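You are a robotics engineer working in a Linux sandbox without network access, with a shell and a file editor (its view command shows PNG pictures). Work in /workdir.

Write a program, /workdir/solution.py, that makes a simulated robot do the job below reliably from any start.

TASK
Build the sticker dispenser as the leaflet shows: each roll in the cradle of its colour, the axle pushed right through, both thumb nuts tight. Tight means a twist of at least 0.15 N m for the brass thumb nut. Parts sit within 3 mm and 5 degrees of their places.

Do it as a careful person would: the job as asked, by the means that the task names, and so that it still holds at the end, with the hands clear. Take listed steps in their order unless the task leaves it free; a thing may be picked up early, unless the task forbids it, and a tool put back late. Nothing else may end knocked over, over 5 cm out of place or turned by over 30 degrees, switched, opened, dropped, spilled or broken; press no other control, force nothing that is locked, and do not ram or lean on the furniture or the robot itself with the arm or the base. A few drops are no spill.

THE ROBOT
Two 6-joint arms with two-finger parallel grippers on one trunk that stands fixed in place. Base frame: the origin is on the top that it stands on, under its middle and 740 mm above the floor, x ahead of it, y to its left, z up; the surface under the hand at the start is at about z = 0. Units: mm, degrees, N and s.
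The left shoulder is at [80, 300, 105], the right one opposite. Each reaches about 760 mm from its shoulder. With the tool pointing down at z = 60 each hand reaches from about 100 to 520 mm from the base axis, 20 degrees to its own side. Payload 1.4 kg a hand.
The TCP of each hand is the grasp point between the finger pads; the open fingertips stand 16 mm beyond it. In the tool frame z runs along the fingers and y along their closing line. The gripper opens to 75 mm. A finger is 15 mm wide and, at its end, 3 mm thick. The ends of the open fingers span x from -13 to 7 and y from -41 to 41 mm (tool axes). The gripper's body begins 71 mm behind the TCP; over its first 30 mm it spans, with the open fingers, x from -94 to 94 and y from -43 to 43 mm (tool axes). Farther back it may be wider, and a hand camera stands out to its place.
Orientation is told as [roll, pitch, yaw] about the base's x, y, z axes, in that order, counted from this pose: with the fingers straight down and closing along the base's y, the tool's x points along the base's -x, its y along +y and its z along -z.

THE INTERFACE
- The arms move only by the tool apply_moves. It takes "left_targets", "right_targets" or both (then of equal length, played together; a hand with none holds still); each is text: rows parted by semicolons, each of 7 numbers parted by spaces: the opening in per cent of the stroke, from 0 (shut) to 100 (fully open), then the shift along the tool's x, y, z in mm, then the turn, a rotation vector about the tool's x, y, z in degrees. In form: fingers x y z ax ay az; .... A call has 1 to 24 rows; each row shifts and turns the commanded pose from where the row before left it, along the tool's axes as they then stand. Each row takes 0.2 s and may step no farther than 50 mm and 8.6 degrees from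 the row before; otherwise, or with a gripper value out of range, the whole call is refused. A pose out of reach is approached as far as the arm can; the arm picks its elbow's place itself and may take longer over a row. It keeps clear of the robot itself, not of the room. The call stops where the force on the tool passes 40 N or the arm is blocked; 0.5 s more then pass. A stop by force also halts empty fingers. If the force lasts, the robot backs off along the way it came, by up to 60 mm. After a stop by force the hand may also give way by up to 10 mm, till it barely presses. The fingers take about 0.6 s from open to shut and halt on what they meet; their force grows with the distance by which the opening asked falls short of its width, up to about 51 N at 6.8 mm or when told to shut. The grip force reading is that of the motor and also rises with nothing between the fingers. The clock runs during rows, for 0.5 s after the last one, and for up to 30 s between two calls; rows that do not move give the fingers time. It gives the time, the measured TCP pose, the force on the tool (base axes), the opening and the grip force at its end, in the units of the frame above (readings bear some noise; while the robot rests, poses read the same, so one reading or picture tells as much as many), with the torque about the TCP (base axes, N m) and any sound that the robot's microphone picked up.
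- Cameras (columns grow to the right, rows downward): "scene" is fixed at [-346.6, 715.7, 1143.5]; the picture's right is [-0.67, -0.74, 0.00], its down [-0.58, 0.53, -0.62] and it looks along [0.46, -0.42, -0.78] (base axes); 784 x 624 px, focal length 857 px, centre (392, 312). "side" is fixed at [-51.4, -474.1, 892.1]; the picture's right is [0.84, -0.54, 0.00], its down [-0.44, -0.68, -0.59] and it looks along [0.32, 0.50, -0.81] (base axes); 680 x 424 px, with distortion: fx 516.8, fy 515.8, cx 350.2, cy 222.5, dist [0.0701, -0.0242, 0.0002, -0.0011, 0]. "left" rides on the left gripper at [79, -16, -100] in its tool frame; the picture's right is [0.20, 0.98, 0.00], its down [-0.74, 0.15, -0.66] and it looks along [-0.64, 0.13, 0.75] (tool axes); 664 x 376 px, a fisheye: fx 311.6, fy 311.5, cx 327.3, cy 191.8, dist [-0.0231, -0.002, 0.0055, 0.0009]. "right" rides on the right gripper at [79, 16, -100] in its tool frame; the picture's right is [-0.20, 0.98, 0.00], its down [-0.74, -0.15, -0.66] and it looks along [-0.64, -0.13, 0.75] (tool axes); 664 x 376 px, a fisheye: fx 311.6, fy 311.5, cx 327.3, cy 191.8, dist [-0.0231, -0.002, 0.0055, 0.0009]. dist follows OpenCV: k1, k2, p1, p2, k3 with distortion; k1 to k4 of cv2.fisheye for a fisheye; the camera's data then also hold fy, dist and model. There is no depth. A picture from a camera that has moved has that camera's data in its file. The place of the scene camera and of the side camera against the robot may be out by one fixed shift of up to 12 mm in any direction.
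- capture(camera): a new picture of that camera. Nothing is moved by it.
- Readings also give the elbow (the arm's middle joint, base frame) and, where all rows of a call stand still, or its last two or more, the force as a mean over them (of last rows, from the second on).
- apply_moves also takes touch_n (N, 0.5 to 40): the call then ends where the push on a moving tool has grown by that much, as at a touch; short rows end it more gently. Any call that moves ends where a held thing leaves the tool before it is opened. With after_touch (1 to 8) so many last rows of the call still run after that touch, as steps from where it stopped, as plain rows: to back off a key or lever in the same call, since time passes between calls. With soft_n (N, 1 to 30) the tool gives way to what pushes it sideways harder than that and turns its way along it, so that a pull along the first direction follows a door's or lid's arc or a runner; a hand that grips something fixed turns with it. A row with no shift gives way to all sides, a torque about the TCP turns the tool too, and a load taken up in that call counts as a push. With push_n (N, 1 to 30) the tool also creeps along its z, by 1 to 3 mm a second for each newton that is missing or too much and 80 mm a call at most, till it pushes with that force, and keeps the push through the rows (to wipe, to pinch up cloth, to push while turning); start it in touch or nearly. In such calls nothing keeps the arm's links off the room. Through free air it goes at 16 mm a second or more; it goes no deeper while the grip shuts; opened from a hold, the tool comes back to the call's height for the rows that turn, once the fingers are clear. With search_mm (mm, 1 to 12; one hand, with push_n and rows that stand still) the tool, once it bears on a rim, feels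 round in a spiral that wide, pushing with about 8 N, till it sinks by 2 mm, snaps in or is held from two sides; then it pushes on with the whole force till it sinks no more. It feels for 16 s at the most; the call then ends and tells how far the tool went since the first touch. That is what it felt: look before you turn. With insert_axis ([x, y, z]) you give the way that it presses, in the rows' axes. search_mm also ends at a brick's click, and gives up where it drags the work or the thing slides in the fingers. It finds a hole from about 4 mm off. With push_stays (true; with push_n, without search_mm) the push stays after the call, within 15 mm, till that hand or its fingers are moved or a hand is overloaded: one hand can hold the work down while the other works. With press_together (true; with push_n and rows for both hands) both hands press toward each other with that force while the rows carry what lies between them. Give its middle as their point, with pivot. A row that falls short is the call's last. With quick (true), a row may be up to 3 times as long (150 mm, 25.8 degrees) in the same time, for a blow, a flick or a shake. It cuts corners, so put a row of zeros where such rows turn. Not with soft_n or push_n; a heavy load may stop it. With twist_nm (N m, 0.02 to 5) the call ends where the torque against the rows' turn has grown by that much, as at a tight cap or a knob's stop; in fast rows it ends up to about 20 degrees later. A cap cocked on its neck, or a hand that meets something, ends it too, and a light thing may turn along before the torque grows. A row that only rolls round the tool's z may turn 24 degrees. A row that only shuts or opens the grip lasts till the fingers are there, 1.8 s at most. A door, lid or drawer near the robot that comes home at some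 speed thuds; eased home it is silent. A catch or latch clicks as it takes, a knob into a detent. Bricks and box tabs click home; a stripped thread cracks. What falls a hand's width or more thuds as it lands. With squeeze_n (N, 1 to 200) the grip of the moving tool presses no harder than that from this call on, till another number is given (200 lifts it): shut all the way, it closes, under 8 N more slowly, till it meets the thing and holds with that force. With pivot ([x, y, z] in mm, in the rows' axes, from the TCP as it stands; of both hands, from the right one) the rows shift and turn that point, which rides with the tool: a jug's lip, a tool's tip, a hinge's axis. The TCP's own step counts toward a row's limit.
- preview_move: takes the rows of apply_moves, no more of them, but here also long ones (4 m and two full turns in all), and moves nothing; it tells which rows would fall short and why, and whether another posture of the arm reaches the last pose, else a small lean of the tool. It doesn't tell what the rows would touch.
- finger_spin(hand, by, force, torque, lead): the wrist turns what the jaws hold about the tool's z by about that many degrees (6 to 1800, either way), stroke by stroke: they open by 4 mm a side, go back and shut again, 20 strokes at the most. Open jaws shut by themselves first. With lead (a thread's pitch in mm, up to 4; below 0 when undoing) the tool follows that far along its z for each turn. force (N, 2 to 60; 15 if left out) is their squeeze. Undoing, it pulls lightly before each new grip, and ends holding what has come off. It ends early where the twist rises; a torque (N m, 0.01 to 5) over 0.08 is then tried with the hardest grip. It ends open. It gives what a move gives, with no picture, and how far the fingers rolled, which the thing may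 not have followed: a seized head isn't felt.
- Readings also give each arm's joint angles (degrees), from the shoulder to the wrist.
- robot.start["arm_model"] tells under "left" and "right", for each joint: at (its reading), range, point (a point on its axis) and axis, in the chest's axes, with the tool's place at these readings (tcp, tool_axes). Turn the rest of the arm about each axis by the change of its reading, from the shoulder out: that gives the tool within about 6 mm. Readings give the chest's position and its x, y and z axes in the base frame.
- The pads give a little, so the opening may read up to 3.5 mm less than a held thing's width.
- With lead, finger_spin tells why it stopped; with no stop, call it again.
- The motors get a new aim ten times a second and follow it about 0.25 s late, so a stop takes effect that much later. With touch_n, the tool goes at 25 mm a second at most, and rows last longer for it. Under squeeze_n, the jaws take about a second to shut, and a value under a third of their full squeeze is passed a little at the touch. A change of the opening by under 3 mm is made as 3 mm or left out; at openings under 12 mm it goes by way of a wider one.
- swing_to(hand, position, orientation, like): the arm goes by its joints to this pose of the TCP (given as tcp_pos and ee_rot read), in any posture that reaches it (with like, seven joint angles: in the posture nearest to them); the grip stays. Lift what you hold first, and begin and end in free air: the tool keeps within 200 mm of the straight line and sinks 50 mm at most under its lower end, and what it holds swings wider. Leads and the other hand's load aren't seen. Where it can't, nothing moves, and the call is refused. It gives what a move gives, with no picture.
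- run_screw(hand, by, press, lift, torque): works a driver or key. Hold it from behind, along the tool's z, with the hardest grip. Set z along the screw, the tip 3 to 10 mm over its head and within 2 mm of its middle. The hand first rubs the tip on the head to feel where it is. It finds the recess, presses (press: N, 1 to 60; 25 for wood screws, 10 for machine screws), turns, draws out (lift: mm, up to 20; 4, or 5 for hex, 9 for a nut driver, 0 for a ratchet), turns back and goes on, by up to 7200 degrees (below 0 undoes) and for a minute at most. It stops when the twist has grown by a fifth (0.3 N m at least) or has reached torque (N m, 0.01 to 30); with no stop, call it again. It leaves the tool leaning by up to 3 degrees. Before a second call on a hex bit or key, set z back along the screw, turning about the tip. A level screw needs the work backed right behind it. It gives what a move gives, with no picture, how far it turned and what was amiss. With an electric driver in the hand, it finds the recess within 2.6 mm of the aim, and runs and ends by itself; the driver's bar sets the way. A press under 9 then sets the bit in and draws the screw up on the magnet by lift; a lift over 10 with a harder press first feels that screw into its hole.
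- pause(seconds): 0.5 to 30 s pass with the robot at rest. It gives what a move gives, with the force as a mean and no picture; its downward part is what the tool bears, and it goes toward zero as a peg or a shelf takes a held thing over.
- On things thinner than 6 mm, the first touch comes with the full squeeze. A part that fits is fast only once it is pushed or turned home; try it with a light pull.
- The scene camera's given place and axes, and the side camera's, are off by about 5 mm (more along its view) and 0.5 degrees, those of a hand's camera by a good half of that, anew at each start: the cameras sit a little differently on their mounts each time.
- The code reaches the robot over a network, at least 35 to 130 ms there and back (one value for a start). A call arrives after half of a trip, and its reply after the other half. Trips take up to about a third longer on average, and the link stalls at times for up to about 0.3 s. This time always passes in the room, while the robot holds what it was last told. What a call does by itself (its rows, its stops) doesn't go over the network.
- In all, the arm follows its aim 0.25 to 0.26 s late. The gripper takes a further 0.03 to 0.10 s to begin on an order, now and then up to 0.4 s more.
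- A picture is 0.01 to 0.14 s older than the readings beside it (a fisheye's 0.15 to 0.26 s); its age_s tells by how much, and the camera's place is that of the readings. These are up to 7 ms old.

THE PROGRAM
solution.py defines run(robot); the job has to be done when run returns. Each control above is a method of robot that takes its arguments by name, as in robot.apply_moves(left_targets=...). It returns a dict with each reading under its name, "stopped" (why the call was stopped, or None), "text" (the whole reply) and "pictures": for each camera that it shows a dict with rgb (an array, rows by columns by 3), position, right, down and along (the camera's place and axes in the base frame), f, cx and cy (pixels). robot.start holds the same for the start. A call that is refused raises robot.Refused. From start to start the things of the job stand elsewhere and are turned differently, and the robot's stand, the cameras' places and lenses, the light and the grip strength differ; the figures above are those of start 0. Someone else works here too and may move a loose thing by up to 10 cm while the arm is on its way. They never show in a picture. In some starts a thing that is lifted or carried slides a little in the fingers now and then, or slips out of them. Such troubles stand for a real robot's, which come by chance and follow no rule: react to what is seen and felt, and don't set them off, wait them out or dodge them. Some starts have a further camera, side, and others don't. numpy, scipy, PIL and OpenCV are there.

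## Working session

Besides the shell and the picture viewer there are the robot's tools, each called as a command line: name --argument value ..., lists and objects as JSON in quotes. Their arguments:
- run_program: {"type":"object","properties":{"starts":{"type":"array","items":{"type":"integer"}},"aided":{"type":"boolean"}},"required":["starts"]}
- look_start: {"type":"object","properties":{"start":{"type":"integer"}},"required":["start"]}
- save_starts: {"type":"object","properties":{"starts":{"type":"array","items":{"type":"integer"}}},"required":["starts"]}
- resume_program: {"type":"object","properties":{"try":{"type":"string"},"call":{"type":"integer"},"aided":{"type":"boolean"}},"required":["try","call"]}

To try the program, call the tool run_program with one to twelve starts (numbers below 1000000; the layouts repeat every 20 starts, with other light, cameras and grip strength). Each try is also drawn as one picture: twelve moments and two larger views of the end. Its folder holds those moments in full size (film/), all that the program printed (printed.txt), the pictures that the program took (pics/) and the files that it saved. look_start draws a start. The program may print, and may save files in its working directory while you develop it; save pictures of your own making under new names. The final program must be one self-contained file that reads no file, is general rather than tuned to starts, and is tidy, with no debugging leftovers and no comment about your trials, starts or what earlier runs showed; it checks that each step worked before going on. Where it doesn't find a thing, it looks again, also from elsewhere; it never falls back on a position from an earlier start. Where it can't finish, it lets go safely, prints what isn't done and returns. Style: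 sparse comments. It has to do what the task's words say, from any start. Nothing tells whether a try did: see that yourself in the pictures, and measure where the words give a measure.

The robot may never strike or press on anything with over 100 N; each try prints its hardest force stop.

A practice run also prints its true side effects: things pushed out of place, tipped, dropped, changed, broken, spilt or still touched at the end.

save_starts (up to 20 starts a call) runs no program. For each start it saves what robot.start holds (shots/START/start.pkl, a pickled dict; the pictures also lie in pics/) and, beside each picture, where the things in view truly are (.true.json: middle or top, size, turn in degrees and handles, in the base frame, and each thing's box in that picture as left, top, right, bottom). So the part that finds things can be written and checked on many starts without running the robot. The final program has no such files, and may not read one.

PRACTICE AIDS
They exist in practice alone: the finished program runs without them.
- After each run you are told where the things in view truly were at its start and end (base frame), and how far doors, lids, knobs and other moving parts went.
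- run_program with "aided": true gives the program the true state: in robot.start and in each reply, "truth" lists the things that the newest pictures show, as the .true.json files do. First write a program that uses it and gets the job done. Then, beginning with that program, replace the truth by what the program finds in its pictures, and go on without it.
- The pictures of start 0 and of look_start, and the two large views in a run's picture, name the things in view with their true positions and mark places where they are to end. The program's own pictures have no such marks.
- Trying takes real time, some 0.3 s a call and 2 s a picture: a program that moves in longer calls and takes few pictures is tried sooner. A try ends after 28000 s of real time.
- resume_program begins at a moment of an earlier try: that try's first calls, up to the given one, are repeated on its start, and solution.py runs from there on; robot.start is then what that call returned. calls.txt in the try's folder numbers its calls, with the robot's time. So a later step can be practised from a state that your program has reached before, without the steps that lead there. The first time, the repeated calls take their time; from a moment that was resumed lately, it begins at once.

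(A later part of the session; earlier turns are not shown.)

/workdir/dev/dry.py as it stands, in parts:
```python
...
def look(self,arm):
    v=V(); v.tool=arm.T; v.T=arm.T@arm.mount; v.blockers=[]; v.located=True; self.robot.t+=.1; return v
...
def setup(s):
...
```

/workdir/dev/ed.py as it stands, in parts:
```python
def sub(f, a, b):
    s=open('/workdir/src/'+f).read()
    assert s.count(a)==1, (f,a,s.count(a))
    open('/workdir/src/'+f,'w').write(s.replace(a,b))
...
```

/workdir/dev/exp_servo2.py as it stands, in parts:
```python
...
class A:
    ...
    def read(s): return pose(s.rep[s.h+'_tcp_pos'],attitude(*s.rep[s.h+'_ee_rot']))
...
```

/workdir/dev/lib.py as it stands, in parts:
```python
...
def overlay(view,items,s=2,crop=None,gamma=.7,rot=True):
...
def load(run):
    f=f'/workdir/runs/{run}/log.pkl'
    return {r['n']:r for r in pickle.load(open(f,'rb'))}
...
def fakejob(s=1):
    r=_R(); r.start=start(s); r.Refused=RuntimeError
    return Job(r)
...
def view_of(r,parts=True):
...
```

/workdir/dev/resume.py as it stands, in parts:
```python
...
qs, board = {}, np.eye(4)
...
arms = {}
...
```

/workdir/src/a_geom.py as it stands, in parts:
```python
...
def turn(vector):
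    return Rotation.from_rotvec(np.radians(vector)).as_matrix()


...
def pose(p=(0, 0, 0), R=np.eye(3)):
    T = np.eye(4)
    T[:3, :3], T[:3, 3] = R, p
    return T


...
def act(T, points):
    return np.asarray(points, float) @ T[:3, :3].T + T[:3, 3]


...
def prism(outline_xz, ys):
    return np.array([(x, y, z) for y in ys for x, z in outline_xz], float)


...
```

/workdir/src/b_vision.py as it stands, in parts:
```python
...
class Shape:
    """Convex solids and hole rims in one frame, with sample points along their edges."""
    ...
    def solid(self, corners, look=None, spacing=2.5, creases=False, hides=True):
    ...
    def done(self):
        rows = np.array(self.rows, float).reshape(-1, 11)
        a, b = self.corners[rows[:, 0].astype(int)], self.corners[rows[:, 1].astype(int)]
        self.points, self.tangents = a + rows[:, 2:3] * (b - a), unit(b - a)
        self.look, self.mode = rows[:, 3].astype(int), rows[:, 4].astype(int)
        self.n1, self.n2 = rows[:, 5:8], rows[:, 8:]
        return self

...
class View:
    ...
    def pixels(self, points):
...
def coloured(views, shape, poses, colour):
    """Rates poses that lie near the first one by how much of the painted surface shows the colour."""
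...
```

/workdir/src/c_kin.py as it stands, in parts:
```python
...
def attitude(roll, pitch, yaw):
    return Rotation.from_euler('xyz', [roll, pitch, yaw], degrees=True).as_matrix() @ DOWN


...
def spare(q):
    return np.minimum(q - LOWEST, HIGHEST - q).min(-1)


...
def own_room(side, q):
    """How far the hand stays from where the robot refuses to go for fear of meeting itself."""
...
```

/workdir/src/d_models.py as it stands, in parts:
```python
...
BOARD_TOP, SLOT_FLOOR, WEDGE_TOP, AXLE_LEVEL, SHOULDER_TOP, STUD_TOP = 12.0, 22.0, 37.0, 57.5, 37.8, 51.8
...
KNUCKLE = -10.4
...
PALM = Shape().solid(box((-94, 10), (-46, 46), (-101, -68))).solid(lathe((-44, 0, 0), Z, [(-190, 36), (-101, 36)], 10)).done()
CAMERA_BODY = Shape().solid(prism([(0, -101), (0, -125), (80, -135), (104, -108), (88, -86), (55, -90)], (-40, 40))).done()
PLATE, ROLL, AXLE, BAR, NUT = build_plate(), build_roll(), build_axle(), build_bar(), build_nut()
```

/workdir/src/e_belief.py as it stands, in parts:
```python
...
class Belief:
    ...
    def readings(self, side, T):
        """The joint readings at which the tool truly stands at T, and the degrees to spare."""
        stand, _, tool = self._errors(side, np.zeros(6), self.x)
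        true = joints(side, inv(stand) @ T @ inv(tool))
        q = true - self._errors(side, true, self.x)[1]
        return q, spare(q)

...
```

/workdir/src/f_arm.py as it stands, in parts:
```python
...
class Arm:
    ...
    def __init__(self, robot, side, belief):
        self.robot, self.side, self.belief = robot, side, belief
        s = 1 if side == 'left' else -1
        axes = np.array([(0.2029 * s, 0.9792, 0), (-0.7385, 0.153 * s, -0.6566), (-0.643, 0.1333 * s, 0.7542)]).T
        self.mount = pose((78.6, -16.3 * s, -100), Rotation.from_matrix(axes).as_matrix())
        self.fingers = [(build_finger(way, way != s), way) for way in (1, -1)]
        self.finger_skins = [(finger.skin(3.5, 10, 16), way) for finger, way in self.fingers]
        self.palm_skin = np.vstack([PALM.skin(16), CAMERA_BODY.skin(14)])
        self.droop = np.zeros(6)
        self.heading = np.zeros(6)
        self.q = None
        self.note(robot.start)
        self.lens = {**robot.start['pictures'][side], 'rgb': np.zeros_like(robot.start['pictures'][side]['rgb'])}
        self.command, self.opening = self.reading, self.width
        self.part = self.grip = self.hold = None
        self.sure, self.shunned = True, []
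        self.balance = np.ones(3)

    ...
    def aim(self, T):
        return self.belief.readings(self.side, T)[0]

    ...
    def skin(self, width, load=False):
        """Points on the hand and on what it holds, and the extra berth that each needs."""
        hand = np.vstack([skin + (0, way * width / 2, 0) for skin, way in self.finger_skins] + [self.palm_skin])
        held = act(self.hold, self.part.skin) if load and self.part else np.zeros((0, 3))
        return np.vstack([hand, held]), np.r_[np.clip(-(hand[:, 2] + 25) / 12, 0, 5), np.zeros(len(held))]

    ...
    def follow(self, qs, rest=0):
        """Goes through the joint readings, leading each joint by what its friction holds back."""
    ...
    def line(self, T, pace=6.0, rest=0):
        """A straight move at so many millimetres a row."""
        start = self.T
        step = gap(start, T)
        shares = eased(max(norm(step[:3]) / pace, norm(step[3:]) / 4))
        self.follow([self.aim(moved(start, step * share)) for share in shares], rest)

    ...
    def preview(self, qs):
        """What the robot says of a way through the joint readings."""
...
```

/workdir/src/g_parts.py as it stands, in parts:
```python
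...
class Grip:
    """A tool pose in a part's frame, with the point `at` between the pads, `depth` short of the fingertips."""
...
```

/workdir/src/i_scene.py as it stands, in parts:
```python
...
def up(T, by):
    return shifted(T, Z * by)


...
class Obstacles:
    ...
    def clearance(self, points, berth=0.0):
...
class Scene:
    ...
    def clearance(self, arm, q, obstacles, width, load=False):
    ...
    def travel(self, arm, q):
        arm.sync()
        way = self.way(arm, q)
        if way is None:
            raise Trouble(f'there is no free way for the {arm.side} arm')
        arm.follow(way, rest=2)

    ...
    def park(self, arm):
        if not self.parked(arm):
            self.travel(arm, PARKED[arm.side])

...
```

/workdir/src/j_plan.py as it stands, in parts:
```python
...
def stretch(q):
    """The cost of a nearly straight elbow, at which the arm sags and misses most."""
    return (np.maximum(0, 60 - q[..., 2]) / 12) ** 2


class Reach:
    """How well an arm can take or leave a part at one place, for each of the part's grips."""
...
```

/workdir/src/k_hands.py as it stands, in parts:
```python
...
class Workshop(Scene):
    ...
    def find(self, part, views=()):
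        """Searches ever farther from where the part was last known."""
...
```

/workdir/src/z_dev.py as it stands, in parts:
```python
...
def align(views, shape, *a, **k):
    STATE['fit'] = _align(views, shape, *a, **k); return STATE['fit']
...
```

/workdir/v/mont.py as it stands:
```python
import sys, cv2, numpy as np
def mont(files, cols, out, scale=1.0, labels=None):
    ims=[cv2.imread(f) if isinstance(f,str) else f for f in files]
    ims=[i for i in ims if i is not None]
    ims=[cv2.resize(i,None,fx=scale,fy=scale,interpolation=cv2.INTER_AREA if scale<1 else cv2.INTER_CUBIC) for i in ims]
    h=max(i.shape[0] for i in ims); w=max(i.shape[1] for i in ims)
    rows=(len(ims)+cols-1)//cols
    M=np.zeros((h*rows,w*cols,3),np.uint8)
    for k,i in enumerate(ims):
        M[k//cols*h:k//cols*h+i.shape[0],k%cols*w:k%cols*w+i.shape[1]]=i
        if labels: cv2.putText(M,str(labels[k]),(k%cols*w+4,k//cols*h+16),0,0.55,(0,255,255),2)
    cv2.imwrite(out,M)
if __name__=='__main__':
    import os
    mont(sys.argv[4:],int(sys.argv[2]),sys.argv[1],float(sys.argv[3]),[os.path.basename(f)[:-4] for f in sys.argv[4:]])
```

```bash
cd /workdir && cat dev/resume.py; cat dev/e2.py | head -30; cat dev/ed.py; cat dev/dry.py
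```

```text
"""python dev/resume.py RUN (PIC | 'PLAN axle') [experiment file]: builds solution.py that resumes there; prints the call."""
import sys, base64, zlib, re
exec(open('/workdir/dev/lib.py').read())
run, at = sys.argv[1], sys.argv[2]
text = open(f'/workdir/runs/{run}/printed.txt').read()
if not at.isdigit():
    at = re.findall(r'\] pic (\d+) ', text[:text.index(at)])[-1]
n = int(at)
log = load(run)
b = Belief()
first = log[min(log)]
boot = first.get('boot')
if boot:
    b.kit, b.x, b.P = boot
else:
    k = [float(v) for v in re.findall(r'^kit \[(.*)\]', text, re.M)[-1].split()]
    b.kit = pose((k[0], k[1], 0))
qs, board = {}, np.eye(4)
for m in sorted(log):
    r = log[m]
    if m > n: break
    if r['side'] in qs: b.drift(r['side'], abs(r['q'] - qs[r['side']]))
    qs[r['side']] = r['q']
    if 'board' not in r or re.search(rf'\] pic {m} .*NOT LOCATED', text): continue
    step = gap(np.eye(4), r['board'] @ inv(board)); board = r['board']
    if abs(step).max() > 0.01: b.unsettle(step)
    b.learn(r['side'], r['q'], r['tool'], np.diag([.25, .25, .3, .07, .07, .07]) ** 2)
r = log[n]
parts = {name: T for name, _, T in r['items']}
parts.update({name: T for name, _, T in r['fits']})
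arms = {}
for side in ('left', 'right'):
    q = [x for m, x in sorted(log.items()) if x['side'] == side and (m <= n or boot)]
    q = ([x for x in q if x['n'] <= n] or q or [None])[-1]
    arms[side] = dict(mount=q['mount'], balance=q['balance'], lens=q['lens']) if q else first['arms'][side]
state = dict(kit=b.kit, x=b.x, P=b.P, board=board, parts=parts, arms=arms)
calls = [l.split() for l in open(f'/workdir/runs/{run}/calls.txt')]
caps = [c for c in calls if c[3] == 'capture']
call = r.get('call') or int(caps[n - 1][0])
src = ''.join(open(f).read() for f in sorted(glob.glob('/workdir/src/[a-z]_*.py')))
def plain(v):
    if isinstance(v, dict): return '{' + ', '.join(f'{k!r}: {plain(x)}' for k, x in v.items()) + '}'
    if isinstance(v, np.ndarray): return f'np.array({v.tolist()!r})'
    return repr(v.item() if isinstance(v, np.generic) else v)
src += f'\nBOOT = {plain(state)}\nCALL0 = {call}\n' + (open(sys.argv[3]).read() if len(sys.argv) > 3 else '')
open('/workdir/solution.py', 'w').write(src)
print('try', run, 'call', call, 'pic', n, 't', r['t'], [' '.join(c) for c in calls if c[0] == str(call)])

Plate.pinches = [Grip(attitude(0, lean, 0), (36.5 - lean / 10, 0, -6 + lean / 10), 5, 3, 22, 22) for lean in (0, 10, 20, 30)]
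Roll.pinches = [Grip(attitude(0, lean, 0), (0, 0, 0), -19.5, 22, 32, 32) for lean in (-20, -10, 0, 10, 20)]
def see_row(self):
    views = [v for v in (self.glance(box((-36, 0, 36), (y - 60, y, y + 60), [72]), 190, along=Z) for y in (-55, 55)) if v]
    for plate in self.plates:
        foot = plate.goal @ pose(-20 * Z)
        poses = around(plate.goal, foot, (0, 0, 0, 9, 0, 0), (1, 1, 1, 1, 1, 1))
        start = poses[search(views, plate.shape, poses, 1, 150).argmax()]
        fit = align(views, plate.shape, plate.goal, (0.7, 0.4, 0.3, 5, 0.3, 0.5), foot, (3, 2, 2), start)
        print('   lean', plate.name, f'{fit.share:.2f}/{fit.count:.0f}', gap(plate.goal, fit.T).round(1))
        self.record(plate, fit.T, views)
    for part in self.rolls[::-1] + [self.axle]:
        self.refit(part, views)
def square(self, part):
    obstacles = self.obstacles(without=part)
    reaches = [Reach(self, arm, part, part.goal, True, obstacles, lambda tools: [], grips=part.pinches) for arm in self.arms]
    options = [(*r.best(g), r.arm, grip) for r in reaches for g, grip in enumerate(r.grips)]
    cost, T, arm, grip = min(options, key=lambda o: o[0])
    tool = T @ grip.T
    print('SQUARE', part.name, arm.side, cost, tool[:3, 2], tool[:3, 3])
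    self.park(self.other(arm))
    arm.opening = grip.wide
    self.travel(arm, arm.aim(back(tool, 42)))
    self.look(arm)
    arm.line(back(tool, 20))
    arm.settle(back(tool, 20), (1.5, 0.8, 3))
    self.look(arm)
    arm.line(tool, rest=1)
    self.look(arm)
def sub(f, a, b):
    s=open('/workdir/src/'+f).read()
    assert s.count(a)==1, (f,a,s.count(a))
    open('/workdir/src/'+f,'w').write(s.replace(a,b))
def between(f, a, b, new):
    s=open('/workdir/src/'+f).read()
    i=s.index(a); j=s.index(b,i) if b else len(s)
    open('/workdir/src/'+f,'w').write(s[:i]+new+s[j:])
exec(open('/workdir/dev/lib.py').read())
import traceback
NUTS={0:[(147,-176,18),(129,-271,11,90)],1:[(230,-180,18),(215,-219,18)],2:[(230,-230,18),(259,-329,18)],3:[(191,-231,18),(129,-175,11,43)],4:[(252,-222,18),(176,-128,6)],
5:[(230,-130,18),(76,-167,6)],6:[(246,-281,18),(192,-338,18)],8:[(212,-124,18),(230,-80,18)],9:[(230,-230,18),(193,-300,18)],12:[(230,-80,18),(176,-187,6)],13:[(195,-174,18),(180,-130,18)],
15:[(125,-227,6),(180,-305,18)],16:[(230,-330,18),(166,-404,6)],18:[(230,-280,18),(223,-324,18)]}
class Fake:
    class Refused(Exception): pass
    def __init__(s,n):
        s.start=start(n); s.r=dict(s.start); s.r['stopped']=None; s.r['text']=''; s.t=0; s.grip=0
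    def put(s,h,T):
        s.r[h+'_tcp_pos']=T[:3,3].copy(); s.r[h+'_ee_rot']=Rotation.from_matrix(T[:3,:3]@DOWN).as_euler('xyz',degrees=True)
    def apply_moves(s,left_targets=None,right_targets=None,**k):
        h='left' if left_targets else 'right'; T=tcp(s.r,h)
        for row in (left_targets or right_targets).split(';'):
            v=np.array(row.split(),float); T=T@nudge(v[1:]); s.t+=.2
            q=joints(h,T)
            if spare(q)<-1.9: print('LIMIT',q)
        s.t+=.6; s.put(h,T); s.r[h+'_width']=max(v[0]*.755,s.grip if v[0]==0 else 0); return dict(s.r)
    def preview_move(s,left_targets=None,right_targets=None):
        h='left' if left_targets else 'right'; s.np=getattr(s,'np',0)+1
        if ';' in (left_targets or right_targets): return dict(text='ok')
        q=joints(h,tcp(s.r,h)@nudge(np.array((left_targets or right_targets).split(),float)[1:])); return dict(text='ok' if own_room(h,q)>-1 else 'fall short')
    def swing_to(s,**k): return dict(s.r)
    def finger_spin(s,**k): s.r['stopped']='twist'; r=dict(s.r); s.r['stopped']=None; return r
class V: pass
def look(self,arm):
    v=V(); v.tool=arm.T; v.T=arm.T@arm.mount; v.blockers=[]; v.located=True; self.robot.t+=.1; return v
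Scene.look=look
def refit(self,part,views,T=None):
    m=self.move
    if norm(part.T[:3,3]-m.end[:3,3])<14 and norm(part.T[:3,3]-m.start[:3,3])>0.01: self.record(part,m.end)
    return True
Job.refit=refit
Job.fit_held=lambda self,arm,views: arm.T@arm.hold
_pick=Job.pick
def pick(self,part,move,*a):
    self.move=move; self.robot.grip=move.grip.width; g=move.start@move.grip.T; e=move.end@move.grip.T
    self.out.append(f"{part.name.split()[0][:3]}:{move.arm.side[0]}{move.cost:.1f}"+('' if move.final else f'>{move.end[:2,3].round(0)}')+(f'w{move.grip.width}' if move.grip.width in(22,19.6) and 'nut' not in part.name else ''))
    return _pick(self,part,move,*a)
Job.pick=pick
_w=Job.watch
def watch(self,*a):
    r=_w(self,*a); self.out.append('W' if r else 'NOWATCH'); return r
Job.watch=watch
def tighten(self,nut):
    arm,tools=self.stroke(nut); self.out.append(f'T{arm.side[0]}{len(tools)}'); nut.tight=True; nut.T=nut.goal
Job.tighten=tighten
def fnd(self,p,views=()):
    p.T=pose((*self.move.end[:2,3],BOARD_TOP+6)); return True
Job.find=fnd
def setup(s):
    j=Job(Fake(s)); K=kit_of(s); j.belief.kit=pose(K); j.out=[]
    Arm.lag=staticmethod(lambda q: np.full(6,.001))
    for p in [*j.plates,j.axle,j.bar]: p.T=pose(p.near)
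    for p in j.rolls:
        t=[t for t in truth(s) if t['name'].startswith(p.colour)][0]
        p.T=pose(t['centre']-K,turn(Z*(t['yaw']-90)))
    for p,n in zip(j.nuts,NUTS.get(s,[K+(-100,-260,18),K+(-100,-335,18)])): p.T=pose(np.array(n[:3])-K,turn(Y*(n[3] if len(n)>3 else 0)))
    return j
if __name__=='__main__':
  for s in map(int,sys.argv[1:]):
    j=setup(s); t=time.time()
    try:
        for a in j.arms: j.park(a)
        for p in j.parts:
            if isinstance(p,Plate): p.T=p.goal
            else: j.install(p)
        for p in (j.plates[0],j.plates[3],j.plates[6],j.rolls[0],j.rolls[5]):
            j.pinch(p); a=[a for a in j.arms if not j.parked(a)][0]; j.out.append(f'P{a.side[0]}{np.degrees(np.arccos(-a.T[2,2])):.0f}')
        j.axle.T=shifted(j.axle.goal,-3*Y); j.install(j.axle)
    except Exception as e:
        print(repr(e)) if isinstance(e,Trouble) else traceback.print_exc()
    print(s,' '.join(j.out),f'previews {getattr(j.robot,"np",0)} sim {j.robot.t:.0f} cpu {time.time()-t:.0f}',flush=True)
```

```bash
cd /workdir && cat > dev/e3.py <<'E'

def experiment(self):
    arm = self.arms[1]
    self.park(self.arms[0])
    for ax, lean in ((Y, 0), (Y, 20), (Y, 30), (Y, 40), (Y, -25), (Y, -50), (X, 25)):
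        best = None
        obstacles = self.obstacles(arm)
        for x, y, yaw in itertools.product((-100, -60, 40, 140), (-170, -255, -345, -400), range(0, 360, 30)):
            R = attitude(0, 0, yaw) @ turn(ax * lean)
            low = (arm.skin(32)[0] @ R.T)[:, 2].min()
            T = pose((x, y, BOARD_TOP - low + 12), R)
            q, sp = self.belief.readings(arm.side, T)
            if sp > 8:
                room = self.clearance(arm, q, obstacles, 32) + min(sp, 20) / 20 - stretch(q)
                if best is None or room > best[0]: best = room, T
        T = best[1]
        arm.opening = 32
        self.travel(arm, arm.aim(up(T, 25)))
        self.look(arm)
        arm.line(T, 4, rest=1)
        self.look(arm)
        out = []
        for d in range(2, 21, 2):
            arm.follow([arm.aim(up(T, -d))], rest=1)
            P = act(arm.T, arm.skin(32)[0])
            out.append(f'{P[:, 2].min() - BOARD_TOP:.1f}/{arm.reply["right_contact_force"][2]:.0f}')
            if arm.T[2, 3] - T[2, 3] + d > 6: break
        self.look(arm)
        P = act(arm.T, arm.skin(32)[0])
        print('PROBE', ax, lean, f'room {best[0]:.1f}', T[:3, 3], 'x', T[:3, 0], 'lowest', arm.skin(32)[0][P[:, 2].argmin()], *out, f'seen {P[:, 2].min() - BOARD_TOP:.1f}')
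        arm.line(up(T, 25))
E
OMP_NUM_THREADS=1 python dev/resume.py 022_start60 'PLAN thumb nut 2' dev/e3.py
```

```text
try 022_start60 call 573 pic 136 t 1027.0 ['573 1027.1 s capture']
```

resume_program --try "022_start60" --call 573

```text
start 60: the program ran to its end; ended at 1185 s after 119 calls; force stops 0; side effects: none; picture: runs/023_start60/film.png
truly, at the start (base frame, mm): divider plate middle [340.0, 490.0, 36.0], turned 0.0 degrees; divider plate middle [340.0, 451.0, 36.0], turned 0.0 degrees; divider plate middle [340.0, 412.0, 36.0], turned 0.0 degrees; divider plate middle [340.0, 373.0, 36.0], turned 0.0 degrees; divider plate middle [340.0, 334.0, 36.0], turned 0.0 degrees; divider plate middle [340.0, 295.0, 36.0], turned 0.0 degrees; divider plate middle [340.0, 256.0, 36.0], turned 0.0 degrees; purple sticker roll middle [425.0, -251.0, 40.0], turned 125.0 degrees; yellow sticker roll middle [265.0, -135.0, 40.0], turned -90.0 degrees; green sticker roll middle [404.0, -335.0, 40.0], turned -107.0 degrees; blue sticker roll middle [373.0, -80.0, 40.0], turned -58.0 degrees; red sticker roll middle [215.0, -297.0, 40.0], turned 93.0 degrees; orange sticker roll middle [203.0, -204.0, 40.0], turned 23.0 degrees; steel axle middle [410.0, 80.0, 28.0], turned -90.0 degrees; peel bar middle [200.0, 375.0, 27.0], turned -90.0 degrees; brass thumb nut middle [147.0, -176.0, 18.0], turned -84.0 degrees
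truly, at the end (base frame, mm): divider plate middle [280.0, 179.0, 46.0], turned 0.0 degrees; divider plate middle [280.0, 146.0, 46.0], turned 0.0 degrees; divider plate middle [280.0, 113.0, 46.0], turned 0.0 degrees; divider plate middle [280.0, 80.0, 46.0], turned 0.0 degrees; divider plate middle [279.0, 47.0, 46.0], turned 0.0 degrees; divider plate middle [279.0, 14.0, 46.0], turned 0.0 degrees; divider plate middle [279.0, -19.0, 46.0], turned 0.0 degrees; purple sticker roll middle [279.0, 164.0, 58.0], turned -90.0 degrees; yellow sticker roll middle [280.0, 130.0, 58.0], turned -90.0 degrees; green sticker roll middle [279.0, 98.0, 58.0], turned -90.0 degrees; blue sticker roll middle [279.0, 64.0, 58.0], turned 90.0 degrees; red sticker roll middle [279.0, 32.0, 58.0], turned -90.0 degrees; orange sticker roll middle [281.0, -1.0, 58.0], turned 90.0 degrees; steel axle middle [279.0, 78.0, 57.0], turned -90.0 degrees; peel bar middle [218.0, 81.0, 41.0], turned 90.0 degrees; brass thumb nut middle [218.0, 194.0, 49.0], turned 153.0 degrees
```

```bash
cd /workdir; grep -E "PROBE|Trace|Error" runs/023_start60/printed.txt | cut -c1-260
```

```text
PROBE [0. 1. 0.] 0 room 16.0 [ 140.  -345.    39.3] x [0. 1. 0.] lowest [  6.2 -18.9  15.3] 9.4/2 8.1/1 5.4/2 4.3/2 1.8/2 0.7/2 0.7/4 0.6/5 0.5/8 seen 0.2
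PROBE [0. 1. 0.] 20 room 16.0 [  40.   -170.     39.95] x [-0.47  0.81  0.34] lowest [ -4.6 -18.   15.3] 9.2/2 6.3/2 5.0/2 4.0/3 1.7/2 1.6/2 1.4/4 1.5/6 1.3/8 seen 1.5
PROBE [0. 1. 0.] 30 room 16.0 [  40.   -170.     39.55] x [-0.43  0.75  0.5 ] lowest [-4.6 16.  15.3] 9.5/2 8.1/3 5.2/3 3.4/1 1.6/3 1.6/3 1.8/4 1.7/6 1.6/6 seen 1.8
PROBE [0. 1. 0.] 40 room 14.1 [-100.   -255.     38.68] x [ 0.38 -0.66  0.64] lowest [ -4.6 -18.   15.3] 10.1/2 7.5/0 5.8/2 5.7/4 5.6/6 5.5/8 5.5/9 seen 5.4
PROBE [0. 1. 0.] -25 room 16.0 [ 140.   -400.     40.49] x [-0.78  0.45 -0.42] lowest [  6.2 -18.9  15.3] 9.3/3 7.3/1 5.3/2 3.5/2 1.7/2 1.4/4 1.3/6 1.3/6 1.4/8 seen 1.5
PROBE [0. 1. 0.] -50 room 13.5 [ -60.   -170.     38.58] x [-0.64  0.   -0.77] lowest [ 88. -40. -86.] 7.6/1 6.7/1 4.0/1 2.3/2 0.9/2 0.9/3 1.0/4 -0.0/5 -0.9/5 seen -1.9
PROBE [1. 0. 0.] 25 room 16.0 [ 140.   -345.     44.63] x [-0. -1.  0.] lowest [-4.6 16.  15.3] 8.8/2 7.1/3 4.7/1 3.5/2 1.6/3 1.6/3 1.6/4 1.4/5 1.3/7 seen 1.5
```

```bash
cd /workdir && cat > dev/e3.py <<'E'

def experiment(self):
    arm = self.arms[0]
    self.park(self.arms[1])
    for lean, w in ((25, 32), (32, 32), (36, 32), (40, 32), (45, 32), (50, 32), (60, 32), (45, 4)):
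        R = attitude(0, 0, 90) @ turn(Y * lean)
        low = (arm.skin(32)[0] @ R.T)[:, 2].min()
        T = pose((-18, 185, BOARD_TOP - low + 22), R)
        arm.opening = w
        self.travel(arm, arm.aim(up(T, 15)))
        self.look(arm)
        arm.line(T, 4, rest=1)
        self.look(arm)
        out = []
        for d in range(2, 31, 2):
            arm.follow([arm.aim(up(T, -d))], rest=1)
            out.append(f'{arm.T[2, 3] - BOARD_TOP:.1f}/{arm.reply["left_contact_force"][2]:.0f}/{arm.reply["left_wrist_torque"][0]:.2f}')
            if arm.T[2, 3] - T[2, 3] + d > 6: break
        self.look(arm)
        print('PROBE', lean, w, f'{np.degrees(np.arcsin(arm.T[2, 0])):.1f}', T[:3, 3], 'x', T[:3, 0], f'model {-low:.1f}', *out[-6:], f'seen {arm.T[2, 3] - BOARD_TOP:.1f}')
        self.robot.capture(camera='scene')
        arm.line(up(T, 25))
E
OMP_NUM_THREADS=1 python dev/resume.py 022_start60 'PLAN thumb nut 2' dev/e3.py
```

```text
try 022_start60 call 573 pic 136 t 1027.0 ['573 1027.1 s capture']
```

resume_program --try "022_start60" --call 573

```text
start 60: the program ran to its end; ended at 1195 s after 162 calls; force stops 0; side effects: none; picture: runs/024_start60/film.png
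truly, at the start (base frame, mm): divider plate middle [340.0, 490.0, 36.0], turned 0.0 degrees; divider plate middle [340.0, 451.0, 36.0], turned 0.0 degrees; divider plate middle [340.0, 412.0, 36.0], turned 0.0 degrees; divider plate middle [340.0, 373.0, 36.0], turned 0.0 degrees; divider plate middle [340.0, 334.0, 36.0], turned 0.0 degrees; divider plate middle [340.0, 295.0, 36.0], turned 0.0 degrees; divider plate middle [340.0, 256.0, 36.0], turned 0.0 degrees; purple sticker roll middle [425.0, -251.0, 40.0], turned 125.0 degrees; yellow sticker roll middle [265.0, -135.0, 40.0], turned -90.0 degrees; green sticker roll middle [404.0, -335.0, 40.0], turned -107.0 degrees; blue sticker roll middle [373.0, -80.0, 40.0], turned -58.0 degrees; red sticker roll middle [215.0, -297.0, 40.0], turned 93.0 degrees; orange sticker roll middle [203.0, -204.0, 40.0], turned 23.0 degrees; steel axle middle [410.0, 80.0, 28.0], turned -90.0 degrees; peel bar middle [200.0, 375.0, 27.0], turned -90.0 degrees; brass thumb nut middle [147.0, -176.0, 18.0], turned -84.0 degrees
truly, at the end (base frame, mm): divider plate middle [280.0, 179.0, 46.0], turned 0.0 degrees; divider plate middle [280.0, 146.0, 46.0], turned 0.0 degrees; divider plate middle [280.0, 113.0, 46.0], turned 0.0 degrees; divider plate middle [280.0, 80.0, 46.0], turned 0.0 degrees; divider plate middle [280.0, 47.0, 46.0], turned 0.0 degrees; divider plate middle [279.0, 14.0, 46.0], turned 0.0 degrees; divider plate middle [279.0, -19.0, 46.0], turned 0.0 degrees; purple sticker roll middle [279.0, 164.0, 58.0], turned -90.0 degrees; yellow sticker roll middle [280.0, 130.0, 58.0], turned -90.0 degrees; green sticker roll middle [279.0, 98.0, 58.0], turned -90.0 degrees; blue sticker roll middle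 [279.0, 64.0, 58.0], turned 90.0 degrees; red sticker roll middle [279.0, 32.0, 58.0], turned -90.0 degrees; orange sticker roll middle [281.0, -1.0, 58.0], turned 90.0 degrees; steel axle middle [279.0, 78.0, 57.0], turned -90.0 degrees; peel bar middle [218.0, 81.0, 41.0], turned 90.0 degrees; brass thumb nut middle [218.0, 194.0, 49.0], turned 153.0 degrees
```

```bash
cd /workdir; grep -E "PROBE|Trace|Error|Stopped" runs/024_start60/printed.txt | cut -c1-260; ls runs/024_start60/pics | grep scene
```

```text
PROBE 25 32 26.1 [-18.   185.    49.81] x [-0.   -0.91  0.42] model 15.8 19.0/3/0.03 17.4/2/0.12 17.2/4/0.08 17.3/7/0.07 17.1/8/0.11 16.9/10/0.07 seen 17.3
PROBE 32 32 33.5 [-18.   185.    49.41] x [-0.   -0.85  0.53] model 15.4 19.0/1/0.01 17.7/1/0.07 17.5/5/0.08 17.5/5/0.07 17.1/8/0.05 16.7/8/0.04 seen 17.1
PROBE 36 32 37.9 [-18.   185.    49.08] x [-0.   -0.81  0.59] model 15.1 17.8/2/-0.02 17.7/4/0.06 17.1/6/0.04 17.1/6/0.03 16.9/7/0.05 16.6/8/0.05 seen 16.9
PROBE 40 32 40.1 [-18.   185.    48.68] x [-0.   -0.77  0.64] model 14.7 22.0/1/0.04 20.4/3/0.38 20.3/6/0.74 20.1/8/0.96 19.9/9/1.13 19.8/10/1.27 seen 20.0
PROBE 45 32 45.2 [-18.   185.    52.38] x [-0.   -0.71  0.71] model 18.4 31.3/2/-0.02 29.5/2/0.05 29.3/4/0.44 29.2/7/0.71 29.1/8/0.92 29.0/9/0.93 seen 29.2
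PROBE 50 32 50.2 [-18.  185.   62.3] x [-0.   -0.64  0.77] model 28.3 39.4/2/0.01 38.3/2/0.02 37.9/5/0.59 37.8/6/0.64 37.7/8/0.86 37.5/10/1.10 seen 37.7
PROBE 60 32 60.5 [-18.   185.    81.41] x [-0.   -0.5   0.87] model 47.4 57.4/2/0.02 55.9/1/0.00 54.9/4/0.58 54.7/6/0.61 54.7/7/0.87 54.7/9/0.97 seen 55.1
PROBE 45 4 45.3 [-18.   185.    52.38] x [-0.   -0.71  0.71] model 18.4 32.3/1/-0.05 30.3/1/-0.07 29.6/4/0.54 29.5/6/0.69 29.3/9/0.92 29.2/10/1.12 seen 29.4
Stopped: experiment over.
652_scene.json
652_scene.png
674_scene.json
674_scene.png
696_scene.json
696_scene.png
716_scene.json
716_scene.png
733_scene.json
733_scene.png
751_scene.json
751_scene.png
770_scene.json
770_scene.png
787_scene.json
787_scene.png
```

```bash
cd /workdir && cp -r src v/src_bak_022 && cat > /tmp/e.py <<'E'
exec(open('/workdir/dev/ed.py').read())
sub('d_models.py', "CAMERA_BODY = ", "HEEL = Shape().solid(prism([(-27.5, KNUCKLE), (-92, -52.5), (-92, -70), (-55, -52.5)], (0, 18))).done()\nCAMERA_BODY = ")
sub('f_arm.py', "self.finger_skins = [(finger.skin(3.5, 10, 16), way) for finger, way in self.fingers]",
 "self.finger_skins = [(np.vstack([finger.skin(3.5, 10, 16), HEEL.skin(9) * (1, way, 1)]), way) for finger, way in self.fingers]")
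E
python /tmp/e.py && cat > dev/t_n1.py <<'E'
import sys; argv=sys.argv; sys.argv=argv[:1]; __name__='x'
exec(open('/workdir/dev/dry.py').read())
j=setup(0)
for a in j.arms: j.park(a)
for p in j.parts[:-1]: p.T=p.goal
nut=j.nuts[1]
extra=[Grip(attitude(0,0,0)@np.eye(3),(0,0,0),1,1,1,1)][:0]
face=[Grip(turn(X*90)@turn(X*tilt), turn(X*90)@turn(X*tilt)@(0,0,0), depth, 12, 22, 20) for depth in (4,-1,-4) for tilt in (0,)]
for pos in ((-152.3,-351.6,10.9),(-164.8,-357.9,11)):
  nut.T=pose(pos,turn(Y*90)); obstacles=j.obstacles(without=nut)
  for arm in j.arms:
    arm.allowed=lambda q: True
    for grips in (nut.grips,face):
        r=Reach(j,arm,nut,nut.T,True,obstacles,grips=grips)
        out=[]
        for g,grip in enumerate(grips):
            c,T=r.best(g)
            if T is not None:
                tool=T@grip.T; q=arm.aim(tool)
                out.append((round(c+grip.cost,1),g,round(grip.depth,1),'z',tool[:3,2].round(2).tolist(),'x',tool[:3,0].round(2).tolist(),'own',round(own_room(arm.side,q)),'room',round(j.clearance(arm,q,obstacles,grip.wide),1),'sp',round(spare(q))))
        print(pos,arm.side,len(grips)); [print('   ',*o) for o in sorted(out)[:5]]
E
OMP_NUM_THREADS=1 python dev/t_n1.py
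```

```text
(-152.3, -351.6, 10.9) left 30
    6.9 25 2.5 z [-0.0, -0.5, -0.87] x [-1.0, 0.0, -0.0] own 3 room 1.4 sp 39
    7.6 29 2.5 z [0.17, -0.49, -0.85] x [-0.98, -0.09, -0.15] own -6 room 2.6 sp 36
    12.4 26 2.5 z [-0.17, -0.49, -0.85] x [-0.98, 0.09, 0.15] own 7 room -0.7 sp 34
    13.3 15 5 z [0.17, -0.49, -0.85] x [-0.98, -0.09, -0.15] own -6 room -0.8 sp 36
(-152.3, -351.6, 10.9) left 3
(-152.3, -351.6, 10.9) right 30
    8.0 25 2.5 z [-0.0, -0.5, -0.87] x [-1.0, 0.0, -0.0] own -4 room 1.4 sp 20
    12.5 26 2.5 z [-0.17, -0.49, -0.85] x [-0.98, 0.09, 0.15] own 6 room -0.7 sp 20
    15.0 27 2.5 z [-0.42, -0.23, -0.88] x [-0.91, 0.11, 0.41] own -13 room -0.3 sp 21
(-152.3, -351.6, 10.9) right 3
(-164.8, -357.9, 11) left 30
    8.4 25 2.5 z [-0.0, -0.5, -0.87] x [-1.0, 0.0, -0.0] own -10 room 2.3 sp 38
    8.7 26 2.5 z [-0.17, -0.49, -0.85] x [-0.98, 0.09, 0.15] own -6 room 1.2 sp 33
    8.8 11 5 z [-0.0, -0.5, -0.87] x [-1.0, 0.0, -0.0] own -11 room 0.2 sp 38
(-164.8, -357.9, 11) left 3
(-164.8, -357.9, 11) right 30
    9.5 26 2.5 z [-0.17, -0.49, -0.85] x [-0.98, 0.09, 0.15] own -7 room 1.2 sp 19
(-164.8, -357.9, 11) right 3
```

```bash
cd /workdir && cat > dev/e3.py <<'E'

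def experiment(self):
    for a in self.arms: self.park(a)
    nut = self.nuts[1]
    grips = [Grip(attitude(0, lean, 0), (0, 0, 0), 2.5, 22, 30, 29) for lean in (-90, -80, -70, -60, 60, 70, 80)]
    grips += [Grip(turn(X * 90), (0, 0, 0), -3, 12, 20, 20)]
    for pos in ((-152.3, -351.6, 10.9), (-164.8, -357.9, 11)):
      nut.T = pose(pos, turn(Y * 90)); obstacles = self.obstacles(without=nut)
      for arm in self.arms:
        r = Reach(self, arm, nut, nut.T, True, obstacles, grips=grips)
        for k, g in zip(*np.nonzero(np.isfinite(r.costs))):
            q = r.qs[0, k, g]; tool = r.places[k] @ grips[g].T
            pts, berth = arm.skin(grips[g].wide)
            room = obstacles.clearance(act(tool, pts), berth)
            own = own_room(arm.side, q)
            if room > -1.5 and own > -30:
                t = Arm.preview(arm, [q])
                print('OPT', pos[0], arm.side, g, 'z', tool[:3, 2], 'x', tool[:3, 0], f'room {room:.1f} own {own:.0f} sp {spare(q):.0f}', 'OK' if 'fall short' not in t else t[t.find('(row'):][:120].replace('\n', ' '), 'ANOTHER' * ('another posture' in t))
E
OMP_NUM_THREADS=1 python dev/resume.py 022_start60 'PLAN thumb nut 2' dev/e3.py
```

```text
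try 022_start60 call 573 pic 136 t 1027.0 ['573 1027.1 s capture']
```

resume_program --try "022_start60" --call 573

```text
start 60: the program ran to its end; ended at 1035 s after 32 calls; force stops 0; side effects: none; picture: runs/025_start60/film.png
truly, at the start (base frame, mm): divider plate middle [340.0, 490.0, 36.0], turned 0.0 degrees; divider plate middle [340.0, 451.0, 36.0], turned 0.0 degrees; divider plate middle [340.0, 412.0, 36.0], turned 0.0 degrees; divider plate middle [340.0, 373.0, 36.0], turned 0.0 degrees; divider plate middle [340.0, 334.0, 36.0], turned 0.0 degrees; divider plate middle [340.0, 295.0, 36.0], turned 0.0 degrees; divider plate middle [340.0, 256.0, 36.0], turned 0.0 degrees; purple sticker roll middle [425.0, -251.0, 40.0], turned 125.0 degrees; yellow sticker roll middle [265.0, -135.0, 40.0], turned -90.0 degrees; green sticker roll middle [404.0, -335.0, 40.0], turned -107.0 degrees; blue sticker roll middle [373.0, -80.0, 40.0], turned -58.0 degrees; red sticker roll middle [215.0, -297.0, 40.0], turned 93.0 degrees; orange sticker roll middle [203.0, -204.0, 40.0], turned 23.0 degrees; steel axle middle [410.0, 80.0, 28.0], turned -90.0 degrees; peel bar middle [200.0, 375.0, 27.0], turned -90.0 degrees; brass thumb nut middle [147.0, -176.0, 18.0], turned -84.0 degrees
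truly, at the end (base frame, mm): divider plate middle [280.0, 179.0, 46.0], turned 0.0 degrees; divider plate middle [280.0, 146.0, 46.0], turned 0.0 degrees; divider plate middle [280.0, 113.0, 46.0], turned 0.0 degrees; divider plate middle [280.0, 80.0, 46.0], turned 0.0 degrees; divider plate middle [279.0, 47.0, 46.0], turned 0.0 degrees; divider plate middle [279.0, 14.0, 46.0], turned 0.0 degrees; divider plate middle [279.0, -19.0, 46.0], turned 0.0 degrees; purple sticker roll middle [279.0, 164.0, 58.0], turned -90.0 degrees; yellow sticker roll middle [280.0, 130.0, 58.0], turned -90.0 degrees; green sticker roll middle [279.0, 98.0, 58.0], turned -90.0 degrees; blue sticker roll middle [279.0, 64.0, 58.0], turned 90.0 degrees; red sticker roll middle [279.0, 32.0, 58.0], turned -90.0 degrees; orange sticker roll middle [281.0, -1.0, 58.0], turned 90.0 degrees; steel axle middle [279.0, 78.0, 57.0], turned -90.0 degrees; peel bar middle [218.0, 81.0, 41.0], turned 90.0 degrees; brass thumb nut middle [218.0, 194.0, 49.0], turned 153.0 degrees
```

```bash
cd /workdir; grep -E "^OPT|Trace|Error|Stopped" runs/025_start60/printed.txt | sed -E 's/\(row 1: the arm would meet//; s/ degrees.*(here|pose)//; s/ +/ /g' | cut -c1-150
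```

```text
OPT -152.3 left 0 z [-0. -0.5 -0.87] x [-1. 0. -0.] room 1.4 own -12 sp 38 the other arm; short by 24.0 mm and 2.0 from 
OPT -152.3 left 1 z [-0.17 -0.49 -0.85] x [-0.98 0.09 0.15] room -0.7 own -6 sp 34 the other arm; short by 13.0 mm and 1.0 from 
OPT -152.3 left 5 z [ 0.34 -0.66 -0.66] x [-0.94 -0.24 -0.24] room 0.1 own -21 sp 31 the robot's body; short by 39.0 mm and 3.0 fr 
OPT -152.3 left 6 z [ 0.17 -0.49 -0.85] x [-0.98 -0.09 -0.15] room 2.6 own -22 sp 35 the other arm; short by 42.0 mm and 3.0 from 
OPT -152.3 right 3 z [-0.5 0. -0.87] x [-0.87 0. 0.5 ] room -0.1 own -19 sp 19 the robot's body; short by 18.0 mm and 4.0 fr 
OPT -152.3 right 0 z [-0. -0.5 -0.87] x [-1. 0. -0.] room 1.4 own -3 sp 19 OK 
OPT -152.3 right 1 z [-0.17 -0.49 -0.85] x [-0.98 0.09 0.15] room -0.7 own 1 sp 18 OK 
OPT -152.3 right 0 z [-0. -0.26 -0.97] x [-1. 0. -0.] room 1.8 own -28 sp 23 OK 
OPT -152.3 right 1 z [-0.17 -0.25 -0.95] x [-0.98 0.04 0.17] room 1.3 own -25 sp 22 OK 
OPT -152.3 right 2 z [-0.34 -0.24 -0.91] x [-0.94 0.09 0.33] room 0.9 own -18 sp 20 OK 
OPT -152.3 right 4 z [ 0.5 -0.61 -0.61] x [-0.87 -0.35 -0.35] room -0.5 own -24 sp 14 the robot's body; short by 138.0 mm and 28.0 
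OPT -152.3 right 5 z [ 0.34 -0.66 -0.66] x [-0.94 -0.24 -0.24] room 0.1 own -12 sp 15 the robot's body; short by 116.0 mm and 22.0 
OPT -152.3 right 4 z [ 0.5 -0.43 -0.75] x [-0.87 -0.25 -0.43] room 1.8 own -29 sp 15 the robot's body; short by 136.0 mm and 21.0 
OPT -152.3 right 5 z [ 0.34 -0.47 -0.81] x [-0.94 -0.17 -0.3 ] room 2.5 own -21 sp 18 the robot's body; short by 120.0 mm and 18.0 
OPT -152.3 right 6 z [ 0.17 -0.49 -0.85] x [-0.98 -0.09 -0.15] room 2.6 own -13 sp 19 the robot's body; short by 15.0 mm and 2.0 fr 
OPT -152.3 right 6 z [ 0.17 -0.25 -0.95] x [-0.98 -0.04 -0.17] room 3.6 own -24 sp 22 the robot's body; short by 105.0 mm and 13.0 
OPT -152.3 right 7 z [-0. -0.5 -0.87] x [-0. -0.87 0.5 ] room 2.2 own -27 sp 20 the robot's body; short by 72.0 mm and 34.0 f 
OPT -152.3 right 7 z [-0. -0.26 -0.97] x [-0. -0.97 0.26] room 3.6 own -22 sp 21 the robot's body; short by 82.0 mm and 37.0 f 
OPT -164.8 left 0 z [-0. -0.5 -0.87] x [-1. 0. -0.] room 4.3 own -26 sp 37 the robot's body; short by 50.0 mm and 4.0 fr 
OPT -164.8 left 1 z [-0.17 -0.49 -0.85] x [-0.98 0.09 0.15] room 1.2 own -18 sp 33 the other arm; short by 37.0 mm and 3.0 from 
OPT -164.8 left 6 z [ 0.17 -0.7 -0.7 ] x [-0.98 -0.12 -0.12] room 0.9 own -27 sp 33 the robot's body; short by 55.0 mm and 5.0 fr 
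OPT -164.8 right 3 z [-0.5 0. -0.87] x [-0.87 0. 0.5 ] room 1.3 own -29 sp 19 the robot's body; short by 55.0 mm and 13.0 f 
OPT -164.8 right 0 z [-0. -0.5 -0.87] x [-1. 0. -0.] room 4.3 own -17 sp 18 the robot's body; short by 20.0 mm and 3.0 fr 
OPT -164.8 right 1 z [-0.17 -0.49 -0.85] x [-0.98 0.09 0.15] room 1.2 own -7 sp 18 OK 
OPT -164.8 right 0 z [-0. -0.26 -0.97] x [-1. 0. -0.] room 7.7 own -28 sp 21 the robot's body; short by 91.0 mm and 12.0 f 
OPT -164.8 right 2 z [-0.34 -0.24 -0.91] x [-0.94 0.09 0.33] room 3.3 own -28 sp 20 OK 
OPT -164.8 right 3 z [-0.5 -0.22 -0.84] x [-0.87 0.13 0.48] room -1.1 own -20 sp 18 OK 
OPT -164.8 right 5 z [ 0.34 -0.66 -0.66] x [-0.94 -0.24 -0.24] room 0.2 own -23 sp 13 the robot's body; short by 127.0 mm and 24.0 
OPT -164.8 right 6 z [ 0.17 -0.7 -0.7 ] x [-0.98 -0.12 -0.12] room 0.9 own -13 sp 14 the robot's body; short by 36.0 mm and 7.0 fr 
OPT -164.8 right 6 z [ 0.17 -0.49 -0.85] x [-0.98 -0.09 -0.15] room 3.4 own -26 sp 17 the robot's body; short by 102.0 mm and 16.0 
Stopped: experiment over.
```

```bash
cd /workdir && cat > dev/t_n2.py <<'E'
exec(open('/workdir/dev/lib.py').read())
j=fakejob(0); nut=j.nuts[0]; ims=[]
for run,n in (('019_start40',111),('022_start60',137),('022_start60',138),('022_start57',155)):
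    r=load(run)[n]; v=view_of(r); name,_,T=r['fits'][-1]
    nut.shape=v.items[name][0] if name in v.items else NUT
    T0=v.items[name][1]
    for t in (T0,T):
        f=align([v],nut.shape,t,(.05,)*6,None,(2,))
        print(run,n,t[:3,3],f'{f.share:.2f}/{f.count:.0f}/{f.shown}',coloured([v],nut.shape,t[None],'brass'))
    u=v.pixels(T[:3,3]); ims.append(overlay(v,[(nut.shape,T)],5,(u[0]-32,u[1]-32,u[0]+32,u[1]+32)))
mont(ims,4,'/workdir/v/m.png',1)
E
OMP_NUM_THREADS=1 python dev/t_n2.py
```

```text
019_start40 111 [-151.27 -348.87   18.11] 0.29/21/71 [0.65]
019_start40 111 [-149.73 -346.65   18.05] 0.39/29/74 [0.66]
022_start60 137 [-152.52 -350.75   10.9 ] 0.50/28/56 [0.54]
022_start60 137 [-152.32 -351.61   10.91] 0.57/32/56 [0.58]
022_start60 138 [-152.32 -351.61   10.91] 0.10/8/85 [0.22]
022_start60 138 [-154.61 -353.63   10.91] 0.20/17/86 [0.34]
022_start57 155 [-154.34 -385.76    6.21] 0.88/73/83 [0.83]
022_start57 155 [-154.48 -385.75    6.3 ] 0.86/71/83 [0.83]
```

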